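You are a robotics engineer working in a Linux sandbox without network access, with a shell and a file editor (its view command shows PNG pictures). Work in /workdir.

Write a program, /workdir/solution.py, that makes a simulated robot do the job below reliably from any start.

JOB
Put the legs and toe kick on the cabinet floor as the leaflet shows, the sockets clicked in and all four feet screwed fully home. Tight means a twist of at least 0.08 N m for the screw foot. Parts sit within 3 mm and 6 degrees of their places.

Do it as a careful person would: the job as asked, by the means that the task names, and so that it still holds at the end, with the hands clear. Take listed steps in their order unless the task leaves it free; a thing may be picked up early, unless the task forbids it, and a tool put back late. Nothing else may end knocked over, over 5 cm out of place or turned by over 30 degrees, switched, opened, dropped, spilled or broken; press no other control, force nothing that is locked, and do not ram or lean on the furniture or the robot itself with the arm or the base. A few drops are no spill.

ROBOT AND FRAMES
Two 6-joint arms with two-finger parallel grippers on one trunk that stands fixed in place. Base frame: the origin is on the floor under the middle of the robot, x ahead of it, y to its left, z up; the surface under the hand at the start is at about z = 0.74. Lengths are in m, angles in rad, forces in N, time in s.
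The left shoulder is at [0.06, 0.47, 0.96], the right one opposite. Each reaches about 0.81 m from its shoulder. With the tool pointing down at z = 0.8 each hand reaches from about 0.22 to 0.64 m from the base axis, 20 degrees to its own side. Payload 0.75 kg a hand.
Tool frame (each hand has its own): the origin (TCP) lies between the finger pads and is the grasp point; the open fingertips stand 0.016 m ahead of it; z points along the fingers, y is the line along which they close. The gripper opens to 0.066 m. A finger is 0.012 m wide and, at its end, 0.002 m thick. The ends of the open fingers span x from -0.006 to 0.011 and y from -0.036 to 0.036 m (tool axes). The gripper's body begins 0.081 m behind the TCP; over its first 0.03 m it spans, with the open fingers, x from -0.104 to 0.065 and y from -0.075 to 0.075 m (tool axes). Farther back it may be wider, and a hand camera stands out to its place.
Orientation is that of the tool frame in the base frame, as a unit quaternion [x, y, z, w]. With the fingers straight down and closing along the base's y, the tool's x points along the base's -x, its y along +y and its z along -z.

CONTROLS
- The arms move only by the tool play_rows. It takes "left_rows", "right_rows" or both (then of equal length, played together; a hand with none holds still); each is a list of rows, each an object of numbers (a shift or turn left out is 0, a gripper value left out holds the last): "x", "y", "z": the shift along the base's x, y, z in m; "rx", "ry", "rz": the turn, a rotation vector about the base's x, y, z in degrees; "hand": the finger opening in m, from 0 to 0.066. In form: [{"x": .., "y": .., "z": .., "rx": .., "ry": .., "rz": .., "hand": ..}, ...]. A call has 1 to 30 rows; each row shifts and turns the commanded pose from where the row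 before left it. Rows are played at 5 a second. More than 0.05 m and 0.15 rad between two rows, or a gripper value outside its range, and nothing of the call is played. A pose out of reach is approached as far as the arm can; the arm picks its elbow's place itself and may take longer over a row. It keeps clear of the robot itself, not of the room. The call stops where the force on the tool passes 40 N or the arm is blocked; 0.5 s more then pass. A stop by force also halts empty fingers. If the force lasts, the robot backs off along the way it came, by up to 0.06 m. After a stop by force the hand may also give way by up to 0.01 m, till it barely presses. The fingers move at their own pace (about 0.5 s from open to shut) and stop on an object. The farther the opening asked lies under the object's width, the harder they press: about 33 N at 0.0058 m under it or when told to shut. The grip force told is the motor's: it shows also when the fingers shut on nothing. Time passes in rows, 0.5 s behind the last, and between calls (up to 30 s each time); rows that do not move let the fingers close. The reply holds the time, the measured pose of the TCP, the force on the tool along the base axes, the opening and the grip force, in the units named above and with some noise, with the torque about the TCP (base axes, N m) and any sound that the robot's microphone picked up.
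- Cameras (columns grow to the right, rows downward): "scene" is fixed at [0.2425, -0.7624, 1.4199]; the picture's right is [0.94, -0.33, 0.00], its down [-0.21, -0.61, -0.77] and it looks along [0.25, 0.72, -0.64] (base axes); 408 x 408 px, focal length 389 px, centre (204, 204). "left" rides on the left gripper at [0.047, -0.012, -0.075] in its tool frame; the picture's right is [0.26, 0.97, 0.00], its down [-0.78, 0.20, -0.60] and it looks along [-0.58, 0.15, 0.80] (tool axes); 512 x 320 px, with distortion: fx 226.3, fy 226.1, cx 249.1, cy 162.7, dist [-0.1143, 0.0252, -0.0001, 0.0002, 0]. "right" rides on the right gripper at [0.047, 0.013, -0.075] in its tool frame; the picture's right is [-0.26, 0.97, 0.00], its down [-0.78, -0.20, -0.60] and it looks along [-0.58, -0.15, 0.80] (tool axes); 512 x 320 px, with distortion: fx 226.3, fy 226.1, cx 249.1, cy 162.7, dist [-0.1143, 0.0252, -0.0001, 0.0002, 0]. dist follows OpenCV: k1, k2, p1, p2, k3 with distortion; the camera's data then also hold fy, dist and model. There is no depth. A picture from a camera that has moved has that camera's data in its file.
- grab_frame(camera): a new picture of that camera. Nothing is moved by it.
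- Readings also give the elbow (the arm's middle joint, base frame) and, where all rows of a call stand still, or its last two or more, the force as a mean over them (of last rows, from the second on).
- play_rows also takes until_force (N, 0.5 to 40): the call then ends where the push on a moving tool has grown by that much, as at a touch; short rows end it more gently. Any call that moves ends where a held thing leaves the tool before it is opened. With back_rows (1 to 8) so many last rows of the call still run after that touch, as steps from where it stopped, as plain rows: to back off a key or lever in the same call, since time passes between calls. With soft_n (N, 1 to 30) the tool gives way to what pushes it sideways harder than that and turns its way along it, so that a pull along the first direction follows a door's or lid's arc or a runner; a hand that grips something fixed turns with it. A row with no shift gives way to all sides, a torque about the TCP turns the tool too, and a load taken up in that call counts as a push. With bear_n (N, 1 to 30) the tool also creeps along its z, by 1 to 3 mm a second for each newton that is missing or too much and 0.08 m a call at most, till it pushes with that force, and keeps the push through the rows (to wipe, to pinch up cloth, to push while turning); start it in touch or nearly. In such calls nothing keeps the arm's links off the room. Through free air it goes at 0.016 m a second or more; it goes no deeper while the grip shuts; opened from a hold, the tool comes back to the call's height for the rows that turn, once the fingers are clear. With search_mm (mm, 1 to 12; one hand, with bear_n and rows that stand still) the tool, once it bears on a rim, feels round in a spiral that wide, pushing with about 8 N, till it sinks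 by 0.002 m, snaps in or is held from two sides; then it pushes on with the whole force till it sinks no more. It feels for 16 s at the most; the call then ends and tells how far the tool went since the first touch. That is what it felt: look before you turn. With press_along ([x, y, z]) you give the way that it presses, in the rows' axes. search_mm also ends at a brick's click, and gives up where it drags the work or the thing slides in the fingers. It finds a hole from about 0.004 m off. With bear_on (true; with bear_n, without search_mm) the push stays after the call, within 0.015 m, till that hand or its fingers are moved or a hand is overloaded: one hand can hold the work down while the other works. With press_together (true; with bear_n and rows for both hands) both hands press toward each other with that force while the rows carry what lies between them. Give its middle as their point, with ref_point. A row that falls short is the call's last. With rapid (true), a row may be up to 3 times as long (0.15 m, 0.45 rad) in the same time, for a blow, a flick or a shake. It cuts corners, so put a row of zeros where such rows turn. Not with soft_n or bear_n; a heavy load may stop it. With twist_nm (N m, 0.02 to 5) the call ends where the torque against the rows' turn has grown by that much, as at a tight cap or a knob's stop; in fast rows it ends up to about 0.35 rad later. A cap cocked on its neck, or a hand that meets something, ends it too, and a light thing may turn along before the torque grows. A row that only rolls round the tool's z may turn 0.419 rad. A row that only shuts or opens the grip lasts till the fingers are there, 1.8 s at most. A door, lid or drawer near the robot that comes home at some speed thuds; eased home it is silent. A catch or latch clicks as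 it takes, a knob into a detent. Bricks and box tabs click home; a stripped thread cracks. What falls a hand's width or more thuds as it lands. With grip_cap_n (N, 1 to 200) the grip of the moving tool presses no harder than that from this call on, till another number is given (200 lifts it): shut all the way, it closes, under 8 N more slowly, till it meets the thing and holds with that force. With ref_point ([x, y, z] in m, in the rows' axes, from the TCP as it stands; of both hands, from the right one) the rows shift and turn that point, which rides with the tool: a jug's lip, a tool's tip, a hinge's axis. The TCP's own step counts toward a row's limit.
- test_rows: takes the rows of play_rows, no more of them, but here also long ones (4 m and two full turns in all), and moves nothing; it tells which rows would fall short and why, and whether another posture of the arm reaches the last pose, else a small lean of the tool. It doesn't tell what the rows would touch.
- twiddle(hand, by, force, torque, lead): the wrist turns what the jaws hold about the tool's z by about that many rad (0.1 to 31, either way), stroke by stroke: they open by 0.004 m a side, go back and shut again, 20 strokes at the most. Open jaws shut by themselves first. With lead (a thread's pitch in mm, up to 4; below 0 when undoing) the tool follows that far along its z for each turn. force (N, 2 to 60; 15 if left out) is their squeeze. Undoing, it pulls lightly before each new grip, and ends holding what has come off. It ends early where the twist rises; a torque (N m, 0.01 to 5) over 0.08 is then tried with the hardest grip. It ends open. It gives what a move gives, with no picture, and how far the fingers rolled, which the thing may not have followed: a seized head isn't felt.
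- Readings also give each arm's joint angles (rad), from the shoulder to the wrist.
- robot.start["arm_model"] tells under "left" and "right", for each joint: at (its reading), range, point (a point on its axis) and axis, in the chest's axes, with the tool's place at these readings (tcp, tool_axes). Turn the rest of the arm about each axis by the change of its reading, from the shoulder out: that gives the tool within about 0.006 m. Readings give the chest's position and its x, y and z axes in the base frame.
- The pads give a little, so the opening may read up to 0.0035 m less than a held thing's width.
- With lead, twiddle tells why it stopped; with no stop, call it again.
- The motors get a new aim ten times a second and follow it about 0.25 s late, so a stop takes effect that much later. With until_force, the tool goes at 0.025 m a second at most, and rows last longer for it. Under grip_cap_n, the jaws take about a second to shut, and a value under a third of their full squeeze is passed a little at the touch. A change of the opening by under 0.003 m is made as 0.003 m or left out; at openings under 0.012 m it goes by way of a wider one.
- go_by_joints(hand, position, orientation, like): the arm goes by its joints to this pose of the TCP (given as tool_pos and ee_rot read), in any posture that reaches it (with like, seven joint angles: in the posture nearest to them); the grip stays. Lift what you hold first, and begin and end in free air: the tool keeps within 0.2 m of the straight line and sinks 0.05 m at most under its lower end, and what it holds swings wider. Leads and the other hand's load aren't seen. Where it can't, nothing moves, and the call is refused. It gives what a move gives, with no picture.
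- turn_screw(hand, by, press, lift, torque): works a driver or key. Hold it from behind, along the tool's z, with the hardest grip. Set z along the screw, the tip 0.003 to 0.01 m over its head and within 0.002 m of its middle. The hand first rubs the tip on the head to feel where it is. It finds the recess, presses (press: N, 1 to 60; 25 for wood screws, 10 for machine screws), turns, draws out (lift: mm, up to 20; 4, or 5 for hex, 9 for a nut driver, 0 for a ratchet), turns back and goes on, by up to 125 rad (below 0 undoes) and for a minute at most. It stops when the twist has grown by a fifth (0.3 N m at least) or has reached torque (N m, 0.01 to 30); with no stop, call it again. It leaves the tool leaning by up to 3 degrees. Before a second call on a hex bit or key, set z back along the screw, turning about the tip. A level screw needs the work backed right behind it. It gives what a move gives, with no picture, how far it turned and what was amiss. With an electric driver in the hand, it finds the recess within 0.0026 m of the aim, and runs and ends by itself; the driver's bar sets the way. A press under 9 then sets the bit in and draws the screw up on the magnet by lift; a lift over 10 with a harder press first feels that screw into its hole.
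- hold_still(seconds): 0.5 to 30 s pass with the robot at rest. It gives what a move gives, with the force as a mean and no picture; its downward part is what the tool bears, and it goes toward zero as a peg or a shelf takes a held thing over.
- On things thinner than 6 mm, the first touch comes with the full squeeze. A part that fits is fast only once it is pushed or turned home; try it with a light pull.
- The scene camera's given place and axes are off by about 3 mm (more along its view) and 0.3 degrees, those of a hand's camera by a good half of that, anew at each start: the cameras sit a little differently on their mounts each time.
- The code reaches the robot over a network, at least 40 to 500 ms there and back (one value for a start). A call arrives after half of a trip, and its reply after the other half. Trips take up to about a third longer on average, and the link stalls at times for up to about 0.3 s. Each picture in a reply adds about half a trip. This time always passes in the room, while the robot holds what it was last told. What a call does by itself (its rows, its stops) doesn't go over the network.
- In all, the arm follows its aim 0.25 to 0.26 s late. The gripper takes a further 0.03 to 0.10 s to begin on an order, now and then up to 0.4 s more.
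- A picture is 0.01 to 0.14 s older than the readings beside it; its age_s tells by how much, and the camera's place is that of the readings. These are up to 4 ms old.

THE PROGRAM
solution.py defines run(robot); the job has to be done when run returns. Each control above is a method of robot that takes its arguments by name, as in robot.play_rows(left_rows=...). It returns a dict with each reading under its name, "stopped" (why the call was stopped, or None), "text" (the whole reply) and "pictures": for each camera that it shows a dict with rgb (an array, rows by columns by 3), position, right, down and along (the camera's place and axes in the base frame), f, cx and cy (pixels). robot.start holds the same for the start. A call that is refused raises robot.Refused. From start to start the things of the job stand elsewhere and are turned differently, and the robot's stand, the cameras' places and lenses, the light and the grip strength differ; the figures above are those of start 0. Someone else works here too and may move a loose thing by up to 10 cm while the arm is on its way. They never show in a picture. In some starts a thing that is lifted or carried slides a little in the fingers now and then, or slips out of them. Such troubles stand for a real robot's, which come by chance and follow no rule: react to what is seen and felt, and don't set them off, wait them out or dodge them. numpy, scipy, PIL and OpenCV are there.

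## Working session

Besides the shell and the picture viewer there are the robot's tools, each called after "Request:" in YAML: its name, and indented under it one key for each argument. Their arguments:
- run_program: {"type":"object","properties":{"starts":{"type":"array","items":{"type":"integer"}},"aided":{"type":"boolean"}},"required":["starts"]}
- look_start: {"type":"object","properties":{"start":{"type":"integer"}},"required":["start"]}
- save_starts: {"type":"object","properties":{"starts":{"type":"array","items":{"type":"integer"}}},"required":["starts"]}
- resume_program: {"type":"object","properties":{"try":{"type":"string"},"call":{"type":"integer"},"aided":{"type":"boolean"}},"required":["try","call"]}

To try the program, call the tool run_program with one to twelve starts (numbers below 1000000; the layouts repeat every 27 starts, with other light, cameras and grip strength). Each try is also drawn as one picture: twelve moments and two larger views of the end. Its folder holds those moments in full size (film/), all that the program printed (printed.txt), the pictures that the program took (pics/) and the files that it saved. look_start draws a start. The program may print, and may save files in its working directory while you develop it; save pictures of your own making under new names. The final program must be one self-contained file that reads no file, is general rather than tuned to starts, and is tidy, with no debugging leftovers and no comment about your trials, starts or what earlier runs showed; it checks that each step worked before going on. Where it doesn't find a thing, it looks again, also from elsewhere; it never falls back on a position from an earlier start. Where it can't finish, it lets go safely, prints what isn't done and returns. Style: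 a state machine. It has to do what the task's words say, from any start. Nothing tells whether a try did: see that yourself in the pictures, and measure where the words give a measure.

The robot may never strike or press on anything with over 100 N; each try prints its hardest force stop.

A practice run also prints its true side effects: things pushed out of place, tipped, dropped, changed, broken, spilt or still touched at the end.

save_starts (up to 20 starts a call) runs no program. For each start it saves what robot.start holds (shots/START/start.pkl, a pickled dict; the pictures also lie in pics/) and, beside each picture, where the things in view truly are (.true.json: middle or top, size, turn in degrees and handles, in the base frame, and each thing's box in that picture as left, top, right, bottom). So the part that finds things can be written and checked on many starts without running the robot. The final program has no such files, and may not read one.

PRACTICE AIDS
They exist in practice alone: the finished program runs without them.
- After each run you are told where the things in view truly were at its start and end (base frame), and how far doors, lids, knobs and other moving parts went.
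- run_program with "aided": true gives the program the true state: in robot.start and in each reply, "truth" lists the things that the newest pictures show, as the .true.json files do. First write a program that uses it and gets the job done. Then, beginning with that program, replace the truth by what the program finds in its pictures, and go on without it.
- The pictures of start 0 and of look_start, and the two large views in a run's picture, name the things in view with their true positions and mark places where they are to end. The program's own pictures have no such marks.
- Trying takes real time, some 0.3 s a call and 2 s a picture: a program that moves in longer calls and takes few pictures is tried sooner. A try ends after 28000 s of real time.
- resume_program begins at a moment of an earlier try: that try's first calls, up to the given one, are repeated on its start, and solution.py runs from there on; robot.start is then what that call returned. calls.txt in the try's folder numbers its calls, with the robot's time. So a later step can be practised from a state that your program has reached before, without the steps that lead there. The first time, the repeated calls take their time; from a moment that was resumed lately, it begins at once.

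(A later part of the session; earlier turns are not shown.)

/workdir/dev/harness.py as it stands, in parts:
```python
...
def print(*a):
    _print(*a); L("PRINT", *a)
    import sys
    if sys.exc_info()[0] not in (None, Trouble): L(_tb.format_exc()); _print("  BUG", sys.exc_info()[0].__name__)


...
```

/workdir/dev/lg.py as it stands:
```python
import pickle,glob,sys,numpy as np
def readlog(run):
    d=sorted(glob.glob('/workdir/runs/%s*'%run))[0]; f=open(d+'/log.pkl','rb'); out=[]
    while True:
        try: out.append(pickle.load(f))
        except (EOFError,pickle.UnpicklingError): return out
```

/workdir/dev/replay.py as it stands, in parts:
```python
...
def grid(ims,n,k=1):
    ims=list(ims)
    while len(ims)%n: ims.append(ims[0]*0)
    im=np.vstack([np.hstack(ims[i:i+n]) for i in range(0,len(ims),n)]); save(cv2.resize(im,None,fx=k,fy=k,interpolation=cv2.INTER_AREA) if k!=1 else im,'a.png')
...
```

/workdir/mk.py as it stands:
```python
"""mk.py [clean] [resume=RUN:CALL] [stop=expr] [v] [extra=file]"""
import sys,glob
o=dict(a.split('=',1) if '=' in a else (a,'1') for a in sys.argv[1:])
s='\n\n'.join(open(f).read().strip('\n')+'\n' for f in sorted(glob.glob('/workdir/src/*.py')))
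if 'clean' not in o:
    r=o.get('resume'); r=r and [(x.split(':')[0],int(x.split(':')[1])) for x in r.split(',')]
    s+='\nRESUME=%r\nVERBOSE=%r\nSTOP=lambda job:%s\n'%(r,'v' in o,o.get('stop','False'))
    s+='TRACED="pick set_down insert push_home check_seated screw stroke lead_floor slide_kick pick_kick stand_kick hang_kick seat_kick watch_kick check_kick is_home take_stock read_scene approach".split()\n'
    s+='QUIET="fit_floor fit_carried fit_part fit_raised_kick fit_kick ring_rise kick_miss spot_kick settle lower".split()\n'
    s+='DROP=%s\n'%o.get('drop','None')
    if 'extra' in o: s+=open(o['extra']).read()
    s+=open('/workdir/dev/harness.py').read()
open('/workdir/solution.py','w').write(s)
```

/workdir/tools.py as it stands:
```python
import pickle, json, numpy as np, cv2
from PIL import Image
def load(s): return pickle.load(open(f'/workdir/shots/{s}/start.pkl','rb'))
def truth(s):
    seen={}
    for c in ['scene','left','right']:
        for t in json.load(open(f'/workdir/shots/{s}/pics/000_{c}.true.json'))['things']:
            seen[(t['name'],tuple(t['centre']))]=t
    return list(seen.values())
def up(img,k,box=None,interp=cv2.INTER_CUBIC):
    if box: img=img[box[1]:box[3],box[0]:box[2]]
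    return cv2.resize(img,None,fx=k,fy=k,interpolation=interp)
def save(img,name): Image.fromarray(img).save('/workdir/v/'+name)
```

View /workdir/runs/056_start69/film.png

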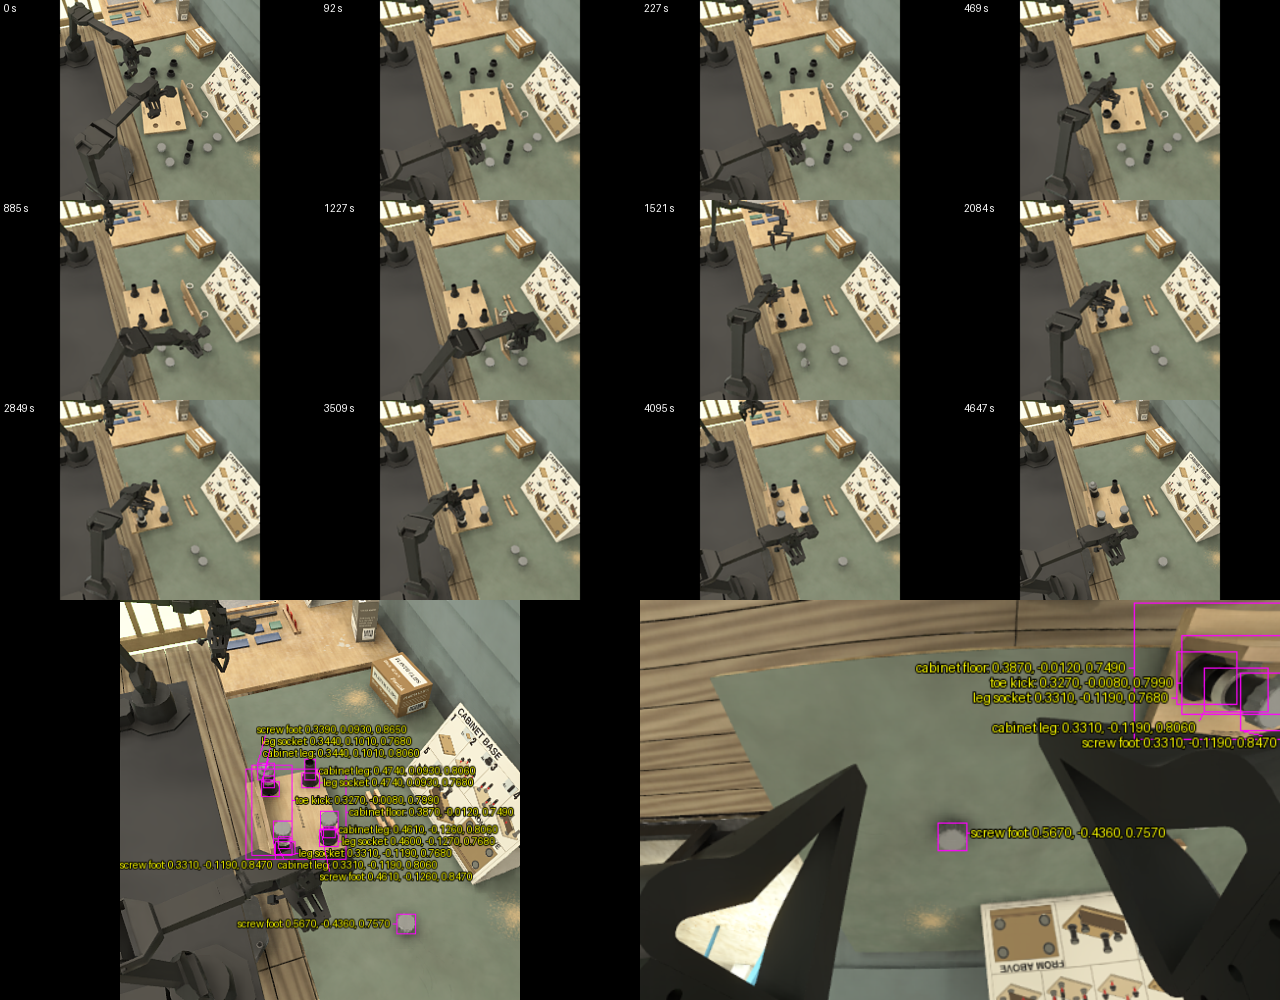

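```bash
cd /workdir; ls runs/056_start69; ls runs/056_start69/pics | wc -l; ls runs/056_start69/pics | head -5; cat runs/056_start69/printed.txt | head -30; sed -n '500,520p' runs/056_start69/calls.txt; cat dev/replay.py
```

```text
calls.txt
film
film.png
pics
printed.txt
solution.py
748
000_left.json
000_left.png
000_right.json
000_right.png
000_scene.json
KICK: the toe kick is not where it was
KICK: the toe kick is not where it was
FEET: the foot does not go in
FEET: the foot does not go in
FEET: the foot does not go in
FEET: the right hand missed the foot
FEET: the foot does not go in
FEET: the right hand missed the foot
FEET: the right hand missed the foot
FEET: the foot slipped out of the right hand
FEET: the foot is not in its seat
FEET: the left hand missed the foot
FEET: the foot is not in its seat
FEET: the foot is not in its seat
FEET: the foot is not in its seat
Not done: foot not in place (1 of 4), foot not tight (2 of 4)
500 1398.5 s grab_frame
501 1405.9 s play_rows
502 1409.3 s play_rows
503 1411.1 s play_rows
504 1412.9 s play_rows
505 1415.1 s play_rows
506 1422.2 s play_rows
507 1423.9 s play_rows
508 1429.6 s play_rows
509 1430.2 s grab_frame
510 1437.5 s play_rows
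511 1439.2 s play_rows
512 1439.7 s grab_frame
513 1442.1 s play_rows
514 1444.0 s play_rows
515 1445.7 s play_rows
516 1447.5 s play_rows
517 1449.4 s play_rows
518 1449.9 s grab_frame
519 1457.2 s play_rows
520 1459.0 s play_rows
"""helpers: job,view = at(RUN, call) rebuilds the scene of the last checkpoint before a call and the view taken at that call"""
import sys,glob,pickle,os,numpy as np,cv2
sys.path[:0]=['/workdir/dev','/workdir']
from lg import readlog
from tools import *
np.set_printoptions(precision=1,suppress=True,linewidth=190)
exec(compile(''.join(open(f).read()+'\n' for f in sorted(glob.glob('/workdir/src/*.py'))),'src','exec'))
_h=open('/workdir/dev/harness.py').read()
exec(_h[_h.index('_SH = '):_h.index('_LOG =')]); exec(_h[_h.index('def _P('):_h.index('def _traced')])
_logs={}
def logof(run):
    if run not in _logs: _logs[run]=readlog(run)
    return _logs[run]
def startof(run):
    s=dict(logof(run)[0][3])
    if len(s.get('pictures',{}))<3: s['pictures']=load(int(sorted(glob.glob('/workdir/runs/%s*'%run))[0].split('start')[-1]))['pictures']
    return s
def at(run,call):
    d=sorted(glob.glob('/workdir/runs/%s*'%run))[0]; n0,ck=[c for c in pickle.load(open(d+'/ck.pkl','rb')) if c[0]<call][-1]
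    class R: start=startof(run)
    job=Job(R); restore(job,ck); view=None
    for name,n,k,r in logof(run)[1:]:
        if n<=n0 or n>call: continue
        if name=='grab_frame':
            if k['camera']!='scene':
                view=View(job.arms[k['camera']=='right'],r['pictures'][k['camera']]); view.truth=r.get('truth'); view.n=n
        else:
            job.arms['right_rows' in k or k.get('hand')=='right'].note(r)
    return job,view
def draw(v,items,g=.6,k=2,im=None):
    im=(255*np.clip(v.colour/2.6,0,1)**g).astype(np.uint8) if im is None else im; im=up(im,k)
    for sh,po in items:
        P,N=sh.outline(po.inverse@v.pose.p)
        for u in v.pixels(po@P):
            if abs(u).max()<2000: cv2.circle(im,tuple(np.round(((u+.5)*k-.5)*4).astype(int).tolist()),4,(255,0,0),-1,cv2.LINE_AA,2)
    return im
def grid(ims,n,k=1):
    ims=list(ims)
    while len(ims)%n: ims.append(ims[0]*0)
    im=np.vstack([np.hstack(ims[i:i+n]) for i in range(0,len(ims),n)]); save(cv2.resize(im,None,fx=k,fy=k,interpolation=cv2.INTER_AREA) if k!=1 else im,'a.png')
fmt=_fmt
def stock(run,call):
    """job and the views of the take_stock that begins at that call (first round)"""
    cs=[n for name,n,k,r in logof(run)[1:] if name=='grab_frame' and n>call][:12]
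    job,_=at(run,cs[0]); vs=[]
    for c in cs:
        _,v=at(run,c); v.arm=job.arms[v.arm.name=='right']; vs.append(v)
    return job,vs
```

```bash
cd /workdir; python mk.py v "stop=job.troubles>3"; echo ok
```

```text
ok
```

Request:
run_program:
  starts: [69,66]
  aided: true

```text
start 69: the program ran to its end; ended at 2058 s after 816 calls; force stops 0; side effects: none; picture: runs/057_start69/film.png
truly, at the start (base frame, m): cabinet floor middle [0.47, -0.055, 0.749], turned -101.0 degrees; cabinet leg middle [0.484, 0.177, 0.782], turned -70.0 degrees; cabinet leg middle [0.435, 0.387, 0.782], turned -122.0 degrees; cabinet leg middle [0.491, -0.401, 0.782], turned 106.0 degrees; cabinet leg middle [0.534, -0.339, 0.782], turned 173.0 degrees; toe kick middle [0.671, -0.08, 0.781], turned -90.0 degrees; leg socket middle [0.338, 0.27, 0.76], turned 72.0 degrees; leg socket middle [0.511, 0.249, 0.76], turned 102.0 degrees; leg socket middle [0.618, 0.195, 0.76], turned -130.0 degrees; leg socket middle [0.669, 0.28, 0.76], turned -92.0 degrees; screw foot middle [0.389, -0.296, 0.757], turned -80.0 degrees; screw foot middle [0.622, -0.373, 0.757], turned 14.0 degrees; screw foot middle [0.404, -0.386, 0.757], turned 157.0 degrees; screw foot middle [0.699, -0.333, 0.757], turned -113.0 degrees
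truly, at the end (base frame, m): cabinet floor middle [0.382, -0.013, 0.749], turned -92.0 degrees; cabinet leg middle [0.465, 0.094, 0.806], turned 152.0 degrees; cabinet leg middle [0.335, 0.098, 0.806], turned -156.0 degrees; cabinet leg middle [0.328, -0.121, 0.806], turned -143.0 degrees; cabinet leg middle [0.458, -0.126, 0.806], turned -148.0 degrees; toe kick middle [0.321, -0.011, 0.799], turned -92.0 degrees; leg socket middle [0.465, 0.094, 0.768], turned -11.0 degrees; leg socket middle [0.335, 0.098, 0.768], turned 121.0 degrees; leg socket middle [0.328, -0.121, 0.768], turned -167.0 degrees; leg socket middle [0.458, -0.126, 0.768], turned -71.0 degrees; screw foot middle [0.458, -0.126, 0.847], turned -53.0 degrees; screw foot middle [0.465, 0.094, 0.847], turned 159.0 degrees; screw foot middle [0.328, -0.121, 0.847], turned -98.0 degrees; screw foot middle [0.335, 0.098, 0.847], turned -172.0 degrees
troubles 0 calls 816

start 66: the program ran to its end; ended at 1920 s after 874 calls; force stops 0; side effects: none; picture: runs/057_start66/film.png
truly, at the start (base frame, m): cabinet floor middle [0.402, 0.027, 0.749], turned -91.0 degrees; cabinet leg middle [0.469, 0.373, 0.782], turned 86.0 degrees; cabinet leg middle [0.487, 0.229, 0.782], turned -178.0 degrees; cabinet leg middle [0.633, 0.209, 0.782], turned 65.0 degrees; cabinet leg middle [0.621, -0.307, 0.782], turned 38.0 degrees; toe kick middle [0.587, -0.008, 0.781], turned -90.0 degrees; leg socket middle [0.331, 0.268, 0.76], turned -81.0 degrees; leg socket middle [0.658, 0.314, 0.76], turned -109.0 degrees; leg socket middle [0.386, 0.424, 0.76], turned -82.0 degrees; leg socket middle [0.562, 0.324, 0.76], turned 165.0 degrees; screw foot middle [0.427, -0.214, 0.757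], turned -119.0 degrees; screw foot middle [0.531, -0.396, 0.757], turned 13.0 degrees; screw foot middle [0.338, -0.324, 0.757], turned 13.0 degrees; screw foot middle [0.531, -0.268, 0.757], turned -14.0 degrees
truly, at the end (base frame, m): cabinet floor middle [0.367, -0.002, 0.749], turned -94.0 degrees; cabinet leg middle [0.325, 0.11, 0.806], turned -9.0 degrees; cabinet leg middle [0.454, 0.102, 0.806], turned 39.0 degrees; cabinet leg middle [0.44, -0.118, 0.806], turned -157.0 degrees; cabinet leg middle [0.31, -0.109, 0.806], turned 109.0 degrees; toe kick middle [0.307, 0.001, 0.799], turned -94.0 degrees; leg socket middle [0.324, 0.111, 0.768], turned -110.0 degrees; leg socket middle [0.31, -0.109, 0.768], turned -171.0 degrees; leg socket middle [0.44, -0.117, 0.768], turned -83.0 degrees; leg socket middle [0.454, 0.102, 0.768], turned 50.0 degrees; screw foot middle [0.44, -0.118, 0.847], turned 95.0 degrees; screw foot middle [0.454, 0.102, 0.847], turned -171.0 degrees; screw foot middle [0.31, -0.109, 0.847], turned 28.0 degrees; screw foot middle [0.325, 0.11, 0.847], turned -102.0 degrees
troubles 0 calls 874
```

```bash
cd /workdir; ls runs/056_start69/pics | tail -4; cat runs/056_start69/pics/$(ls runs/056_start69/pics | tail -2 | head -1); echo; python - <<'E'
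import json,glob,numpy as np
from scipy.spatial.transform import Rotation
np.set_printoptions(precision=0,suppress=True,linewidth=190)
d='/workdir/runs/056_start69/'
g=[l.split() for l in open(d+'calls.txt') if 'grab' in l]
fs=sorted(glob.glob(d+'pics/*.json'))[3:]
print(len(g),len(fs))
last=None
for l,f in zip(g,fs):
    if float(l[1])<1560 or float(l[1])>2700: continue
    j=json.load(open(f)); print(l[0],l[1],f.split('/')[-1][:-5],np.array(j['position'])*1e3,end=' | ')
E
```

```text
981_right.json
981_right.png
991_right.json
991_right.png
{"position": [0.2873, -0.1425, 0.9736], "right": [-0.6298, 0.7758, -0.0399], "down": [0.5872, 0.5092, 0.6292], "along": [0.5084, 0.3728, -0.7763], "f": 226.3, "cx": 249.1, "cy": 162.7, "fy": 226.1, "dist": [-0.1143, 0.0252, -0.0001, 0.0002, 0], "model": "radial", "age_s": 0.055}
371 371
572 1571.3 1373_left [ 484.  312. 1090.] | 575 1580.8 1375_left [ 532.  325. 1098.] | 578 1592.7 1377_left [ 372.  389. 1126.] | 585 1610.6 1380_left [ 291.  187. 1100.] | 597 1631.2 1384_right [ 353. -380.  905.] | 599 1634.9 1390_right [ 276. -107.  970.] | 601 1637.9 1400_right [ 276. -107.  970.] | 612 1662.7 1410_right [ 275. -107.  970.] | 623 1687.1 1422_right [ 275. -107.  970.] | 634 1711.5 1434_right [ 255. -110.  981.] | 649 1752.9 1436_right [ 209. -207. 1084.] | 652 1763.0 1439_right [ 198.  -53. 1091.] | 654 1767.2 1444_right [ 258. -166. 1113.] | 660 1781.3 1446_right [ 500. -273. 1100.] | 670 1799.3 1448_right [ 481. -310. 1087.] | 680 1817.5 1450_right [ 528. -326. 1096.] | 690 1835.5 1452_right [ 369. -390. 1122.] | 699 1851.8 1455_right [ 288. -190. 1092.] | 708 1868.1 1459_left [ 258.  164. 1118.] | 717 1884.5 1461_left [ 505.  277. 1097.] | 727 1902.3 1463_left [ 483.  311. 1091.] | 738 1924.2 1465_left [ 533.  327. 1097.] | 746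 1942.0 1467_left [ 373.  390. 1127.] | 748 1949.3 1470_left [ 292.  187. 1099.] | 750 1956.5 1474_right [ 517. -391.  905.] | 752 1963.8 147_right [332. -78. 927.] | 754 1971.2 1482_right [ 278. -120.  972.] | 757 1980.5 1493_right [ 278. -120.  993.] | 761 1995.8 1495_right [ 288. -142. 1000.] | 763 2003.0 1497_right [ 372.  -95. 1005.] | 765 2010.1 1508_right [371. -98. 988.] | 767 2017.5 1519_right [371. -95. 988.] | 769 2024.8 1530_right [371. -97. 986.] | 772 2034.1 1545_right [ 288. -143.  999.] | 776 2049.6 1548_right [390. -56. 922.] | 782 2063.5 154_right [ 354. -170.  893.] | 791 2079.9 1554_right [302.  18. 897.] | 800 2096.4 1564_left [309. -17. 925.] | 810 2114.3 1574_left [ 259.  167. 1118.] | 819 2130.6 1576_left [ 504.  276. 1099.] | 829 2148.4 1578_left [ 482.  311. 1091.] | 838 2164.7 1580_left [ 534.  326. 1098.] | 847 2180.9 1582_left [ 371.  389. 1126.] | 859 2204.5 1585_left [ 292.  188. 1099.] | 868 2223.8 1589_right [ 258. -165. 1114.] | 870 2231.2 1591_right [ 501. -273. 1097.] | 872 2238.4 1593_right [ 480. -310. 1086.] | 874 2245.7 1595_right [ 527. -326. 1094.] | 876 2253.0 1597_right [ 368. -390. 1123.] | 879 2262.5 1600_right [ 289. -189. 1092.] | 883 2277.8 1602_right [ 412.  -85. 1076.] | 885 2285.0 1604_right [ 531. -147. 1068.] | 887 2292.2 1608_right [ 481. -600. 1096.] | 889 2299.5 1610_right [ 283. -588. 1104.] | 891 2306.8 1614_right [ 214.  -20. 1093.] | 894 2316.3 1619_left [ 414.   86. 1080.] | 898 2331.9 1621_left [ 538.  148. 1074.] | 904 2346.2 1625_left [ 485.  600. 1092.] | 915 2365.9 1628_left [ 286.  585. 1100.] | 925 2383.8 1632_left [ 219.   19. 1101.] | 934 2400.0 1634_left [314.   1. 921.] | 943 2416.3 1642_left [297. 108. 979.] | 952 2432.8 1652_left [ 299.  108. 1002.] | 962 2450.9 1654_left [ 314.  140. 1004.] | 971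 2467.2 1656_left [ 217.  193. 1089.] | 984 2492.7 1659_left [ 211.   40. 1100.] | 992 2511.2 165_right [ 356. -167.  907.] | 994 2518.3 1663_left [ 373.   61. 1004.] | 996 2525.4 1674_left [378.  62. 992.] | 998 2532.7 1685_left [380.  62. 994.] | 1000 2540.0 1698_left [380.  62. 994.] | 1003 2549.7 1709_left [373.  58. 989.] | 1007 2565.3 170_left [572. 300. 879.] | 1009 2572.4 1724_left [ 315.  141. 1005.] | 1011 2579.6 1726_left [ 217.  192. 1088.] | 1013 2586.9 1729_left [ 211.   40. 1100.] | 1015 2594.3 1734_left [ 258.  168. 1119.] | 1018 2603.6 1736_left [ 505.  277. 1098.] | 1022 2619.3 1738_left [ 483.  311. 1091.] | 1031 2637.5 1740_left [ 533.  327. 1098.] | 1033 2644.6 1742_left [ 372.  389. 1126.] | 1035 2651.8 1745_left [ 292.  187. 1099.] | 1037 2659.1 1749_right [ 258. -164. 1113.] | 1039 2666.5 1751_right [ 502. -274. 1098.] | 1042 2675.9 1753_right [ 480. -310. 1088.] | 1046 2691.3 1755_right [ 529. -326. 1094.] | 1048 2698.4 1757_right [ 367. -390. 1121.] | 
```

```bash
cd /workdir; cat > dev/pics.py <<'E'
import json,glob,numpy as np
from PIL import Image
def pics(run):
    d='/workdir/runs/%s/'%run; T={int(l.split()[0]):float(l.split()[1]) for l in open(d+'calls.txt') if l[0].isdigit()}
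    out={}
    for f in glob.glob(d+'pics/*.json'):
        n,c=f.split('/')[-1][:-5].split('_')
        if int(n): out[int(n)]=(c,f,T.get(int(n)))
    return dict(sorted(out.items()))
def pic(entry):
    j=json.load(open(entry[1])); j['rgb']=np.array(Image.open(entry[1][:-4]+'png').convert('RGB')); return j
E
python - <<'E'
exec(open('/workdir/dev/pics.py').read())
np.set_printoptions(precision=0,suppress=True,linewidth=190)
g=[l.split() for l in open('/workdir/runs/056_start69/calls.txt') if 'grab' in l]
P=pics('056_start69')
for l,(n,e) in zip(g,P.items()):
    if 1560<float(l[1])<2560: print(l[0],'t%.0f'%float(l[1]),n,e[0][0],(np.array(json.load(open(e[1]))['position'])*1e3).round().astype(int).tolist(),end=' | ')
E
```

```text
572 t1571 630 l [460, 331, 1019] | 575 t1581 633 l [193, 317, 1018] | 578 t1593 636 r [338, -300, 903] | 585 t1611 644 r [464, -168, 978] | 597 t1631 656 r [466, -170, 994] | 599 t1635 658 r [465, -167, 1003] | 601 t1638 660 r [504, -112, 1004] | 612 t1663 671 r [504, -115, 987] | 623 t1687 682 r [504, -116, 987] | 634 t1712 694 r [503, -115, 982] | 649 t1753 709 r [465, -168, 1004] | 652 t1763 712 r [350, -381, 904] | 654 t1767 714 r [326, -376, 902] | 660 t1781 720 r [285, -143, 974] | 670 t1799 731 r [288, -142, 975] | 680 t1818 741 r [289, -143, 974] | 690 t1836 751 r [288, -143, 973] | 699 t1852 760 r [289, -144, 974] | 708 t1868 769 r [288, -142, 974] | 717 t1884 779 r [287, -142, 973] | 727 t1902 789 r [289, -143, 975] | 738 t1924 800 r [329, -376, 867] | 746 t1942 808 r [258, -166, 1112] | 748 t1949 810 r [501, -273, 1099] | 750 t1956 812 r [481, -310, 1089] | 752 t1964 814 r [528, -325, 1095] | 754 t1971 816 r [369, -391, 1121] | 757 t1980 820 r [286, -190, 1093] | 761 t1996 824 l [256, 167, 1120] | 763 t2003 826 l [504, 278, 1097] |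 765 t2010 828 l [484, 311, 1092] | 767 t2018 830 l [533, 326, 1098] | 769 t2025 832 l [372, 390, 1126] | 772 t2034 835 l [292, 187, 1101] | 776 t2050 839 r [330, -375, 903] | 782 t2064 845 r [287, -144, 974] | 791 t2080 854 r [288, -142, 973] | 800 t2096 864 r [288, -141, 971] | 810 t2114 874 r [288, -142, 973] | 819 t2131 883 r [287, -142, 973] | 829 t2148 893 r [288, -143, 972] | 838 t2165 902 r [287, -142, 973] | 847 t2181 911 r [288, -141, 974] | 859 t2204 924 r [331, -378, 867] | 868 t2224 933 r [260, -168, 1114] | 870 t2231 935 r [502, -273, 1098] | 872 t2238 937 r [480, -309, 1087] | 874 t2246 939 r [528, -326, 1094] | 876 t2253 941 r [369, -390, 1121] | 879 t2262 944 r [287, -190, 1092] | 883 t2278 948 l [260, 164, 1117] | 885 t2285 950 l [504, 276, 1097] | 887 t2292 952 l [483, 311, 1091] | 889 t2300 954 l [534, 325, 1099] | 891 t2307 956 l [373, 389, 1126] | 894 t2316 960 l [290, 188, 1099] | 898 t2332 964 r [335, -373, 902] | 904 t2346 970 r [287, -145, 973] | 915 t2366 981 r [287, -143, 971] | 925 t2384 991 r [287, -142, 974] | 934 t2400 1000 r [287, -142, 973] | 943 t2416 1009 r [286, -142, 972] | 952 t2433 1018 r [287, -142, 972] | 962 t2451 1029 r [287, -144, 971] | 971 t2467 1038 r [287, -142, 974] | 984 t2493 1051 r [336, -373, 868] | 992 t2511 1059 r [258, -166, 1115] | 994 t2518 1061 r [501, -274, 1098] | 996 t2525 1063 r [481, -309, 1088] | 998 t2533 1065 r [529, -325, 1094] | 1000 t2540 1067 r [368, -391, 1122] | 1003 t2550 1070 r [288, -190, 1092] | 
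```

```bash
cd /workdir; python - <<'E'
exec(open('/workdir/dev/replay.py').read()); exec(open('/workdir/dev/pics.py').read())
P=pics('056_start69')
grid([(255*(pic(P[n])['rgb']/255.)**.7).astype(np.uint8) for n in (644,714,720,731,760,845)],2,1.4)
E
```

```text
(no output)
```

View /workdir/v/a.png

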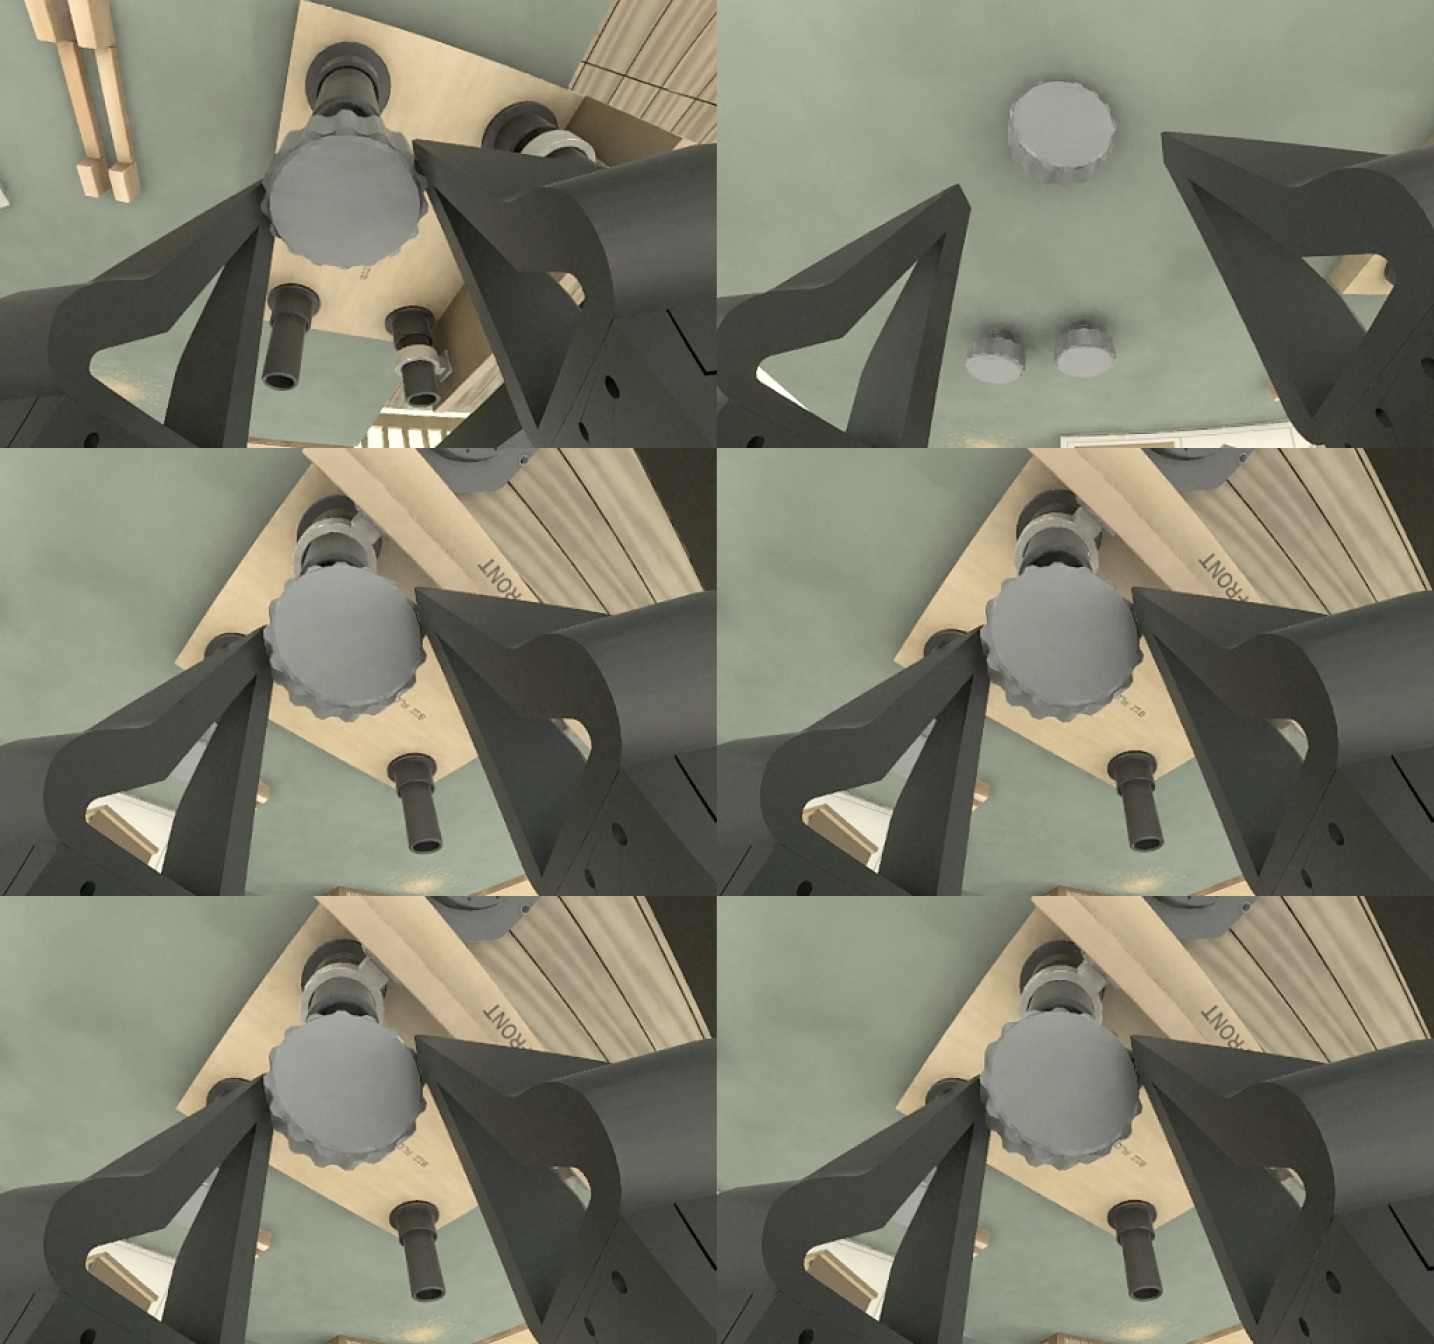

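```bash
cd /workdir; python - <<'E'
exec(open('/workdir/dev/replay.py').read()); exec(open('/workdir/dev/pics.py').read())
g=[l.split() for l in open('/workdir/runs/056_start69/calls.txt') if 'grab' in l]
P=pics('056_start69')
print([ (l[0],l[1]) for l in g[:3]], list(P)[:3], len(g),len(P))
for n,e in P.items():
    if 330<n<560: print(n,e[0][0],e[2],(np.array(json.load(open(e[1]))['position'])*1e3).round().astype(int).tolist(),end=' | ')
E
ls runs/056_start69/film
```

```text
[('5', '14.5'), ('8', '25.4'), ('11', '34.8')] [7, 11, 15] 371 371
335 l 865.9 [333, 93, 957] | 337 l 871.3 [314, 138, 951] | 352 l 907.1 [313, 139, 958] | 355 r 912.4 [440, -393, 940] | 363 r 930.3 [318, -103, 953] | 365 r 939.5 [287, -144, 946] | 381 r 1000.7 [290, -143, 953] | 383 r 1004.8 [599, -335, 874] | 391 r 1030.8 [472, -360, 847] | 399 r 1049.7 [572, -362, 904] | 405 r 1065.6 [533, -389, 873] | 415 r 1093.3 [493, -253, 1045] | 419 r 1108.0 [645, -231, 953] | 429 r 1146.4 [476, -339, 1045] | 432 r 1154.3 [622, -343, 920] | 454 r 1239.0 [380, -281, 1045] | 456 r 1242.6 [495, -220, 943] | 462 r 1256.8 [257, -165, 1113] | 464 r 1259.5 [501, -276, 1100] | 466 r 1264.8 [480, -309, 1087] | 469 r 1278.7 [528, -326, 1095] | 471 r 1286.0 [368, -390, 1122] | 474 r 1293.9 [287, -189, 1092] | 478 l 1310.6 [260, 163, 1117] | 480 l 1318.0 [504, 278, 1096] | 482 l 1325.2 [484, 311, 1092] | 484 l 1332.3 [534, 325, 1098] | 487 l 1340.2 [372, 389, 1126] | 490 l 1354.9 [292, 187, 1100] | 494 r 1372.3 [385, -350, 1046] | 497 r 1384.6 [368, -259, 853] | 516 r 1447.5 [338, -354, 1046] | 520 r 1459.0 [258, -166, 1115] | 522 r 1461.7 [500, -274, 1097] | 524 r 1465.3 [482, -311, 1088] | 526 r 1467.7 [528, -325, 1094] | 529 r 1477.3 [369, -390, 1122] | 532 r 1482.5 [287, -189, 1093] | 536 l 1490.0 [260, 165, 1118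] | 538 l 1497.9 [505, 278, 1096] | 540 l 1500.0 [484, 310, 1091] | 542 l 1503.8 [534, 327, 1098] | 544 l 1507.4 [371, 389, 1125] | 547 l 1517.0 [293, 187, 1100] | 552 r 1525.0 [315, -354, 1045] | 556 r 1532.7 [548, -357, 895] | 00_0s.png
01_92s.png
02_227s.png
03_469s.png
04_885s.png
05_1227s.png
06_1521s.png
07_2084s.png
08_2849s.png
09_3509s.png
10_4095s.png
11_4647s.png
```

```bash
cd /workdir; python - <<'E'
exec(open('/workdir/dev/replay.py').read()); exec(open('/workdir/dev/pics.py').read())
P=pics('056_start69')
def im(n):
    a=(255*(pic(P[n])['rgb']/255.)**.7).astype(np.uint8).copy(); cv2.putText(a,str(n),(5,20),0,.7,(255,255,0),2); return a
grid([im(n) for n in (415,429,432,454,456,471,494,497,516,529,552,556)],3,1)
E
```

```text
(no output)
```

View /workdir/v/a.png

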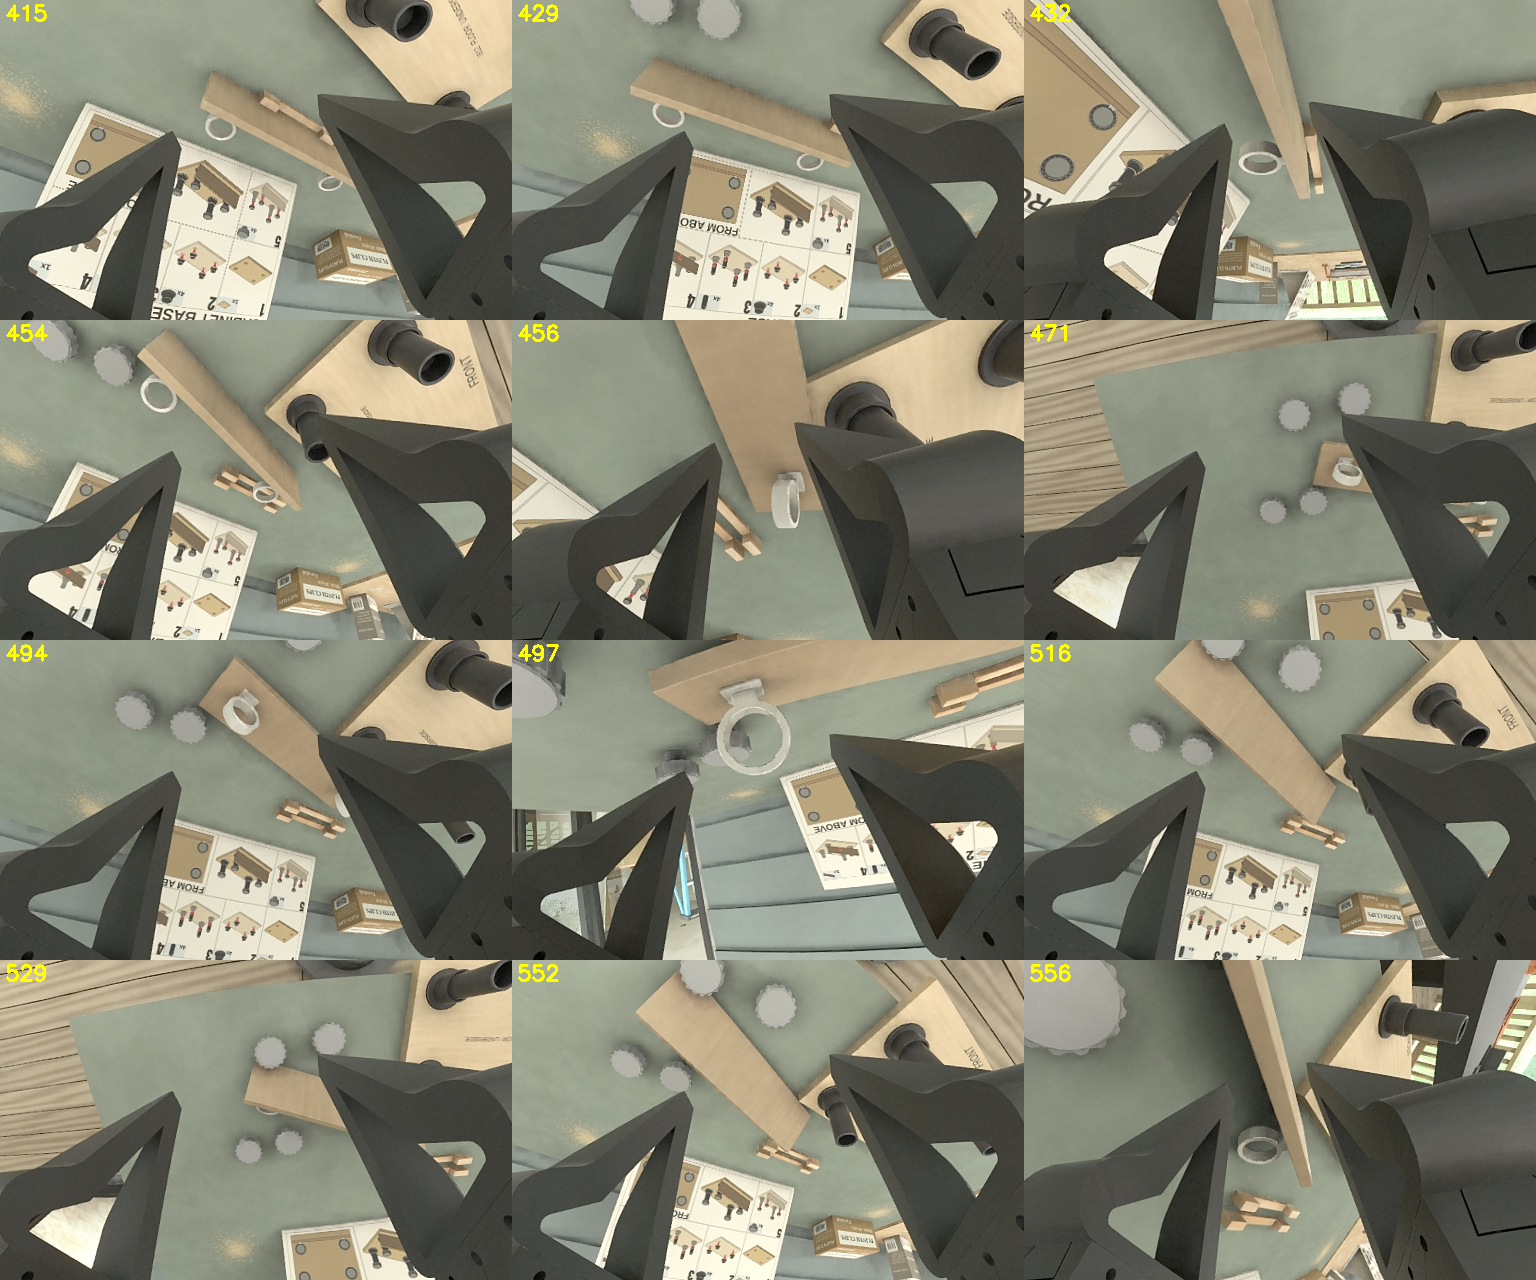

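```bash
cd /workdir; python - <<'E'
exec(open('/workdir/dev/replay.py').read()); exec(open('/workdir/dev/pics.py').read())
P=pics('056_start69')
L=[(n,e[0][0],(np.array(json.load(open(e[1]))['position'])*1e3).round().astype(int).tolist()) for n,e in P.items() if n>1060]
print(' | '.join('%d%s %s'%(n,c,','.join(map(str,p))) for n,c,p in L if p[2]<1030))
E
```

```text
1090r 346,-362,902 | 1130r 346,-371,902 | 1136r 286,-144,973 | 1146r 288,-143,973 | 1156r 289,-144,972 | 1166r 289,-144,970 | 1178r 287,-143,970 | 1190r 290,-143,971 | 1201r 287,-143,972 | 1212r 288,-142,973 | 1223r 347,-369,867 | 1262r 363,-357,903 | 1303r 370,-351,905 | 1342r 373,-344,904 | 1384r 353,-380,905 | 1390r 276,-107,970 | 1400r 276,-107,970 | 1410r 275,-107,970 | 1422r 275,-107,970 | 1434r 255,-110,981 | 1474r 517,-391,905 | 1482r 278,-120,972 | 1493r 278,-120,993 | 1495r 288,-142,1000 | 1497r 372,-95,1005 | 1508r 371,-98,988 | 1519r 371,-95,988 | 1530r 371,-97,986 | 1545r 288,-143,999 | 1548r 390,-56,922 | 1554r 302,18,897 | 1564l 309,-17,925 | 1634l 314,1,921 | 1642l 297,108,979 | 1652l 299,108,1002 | 1654l 314,140,1004 | 1663l 373,61,1004 | 1674l 378,62,992 | 1685l 380,62,994 | 1698l 380,62,994 | 1709l 373,58,989 | 1724l 315,141,1005 | 1764l 295,94,998 | 1805l 293,94,997
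```

```bash
cd /workdir; python - <<'E'
exec(open('/workdir/dev/replay.py').read()); exec(open('/workdir/dev/pics.py').read())
P=pics('056_start69')
def im(n):
    a=(255*(pic(P[n])['rgb']/255.)**.7).astype(np.uint8).copy(); cv2.putText(a,str(n),(5,20),0,.7,(255,255,0),2); return a
grid([im(n) for n in (1384,1390,1422,1434,1474,1482,1554,1634,1642,1652,1663,1764)],3,1)
E
```

```text
(no output)
```

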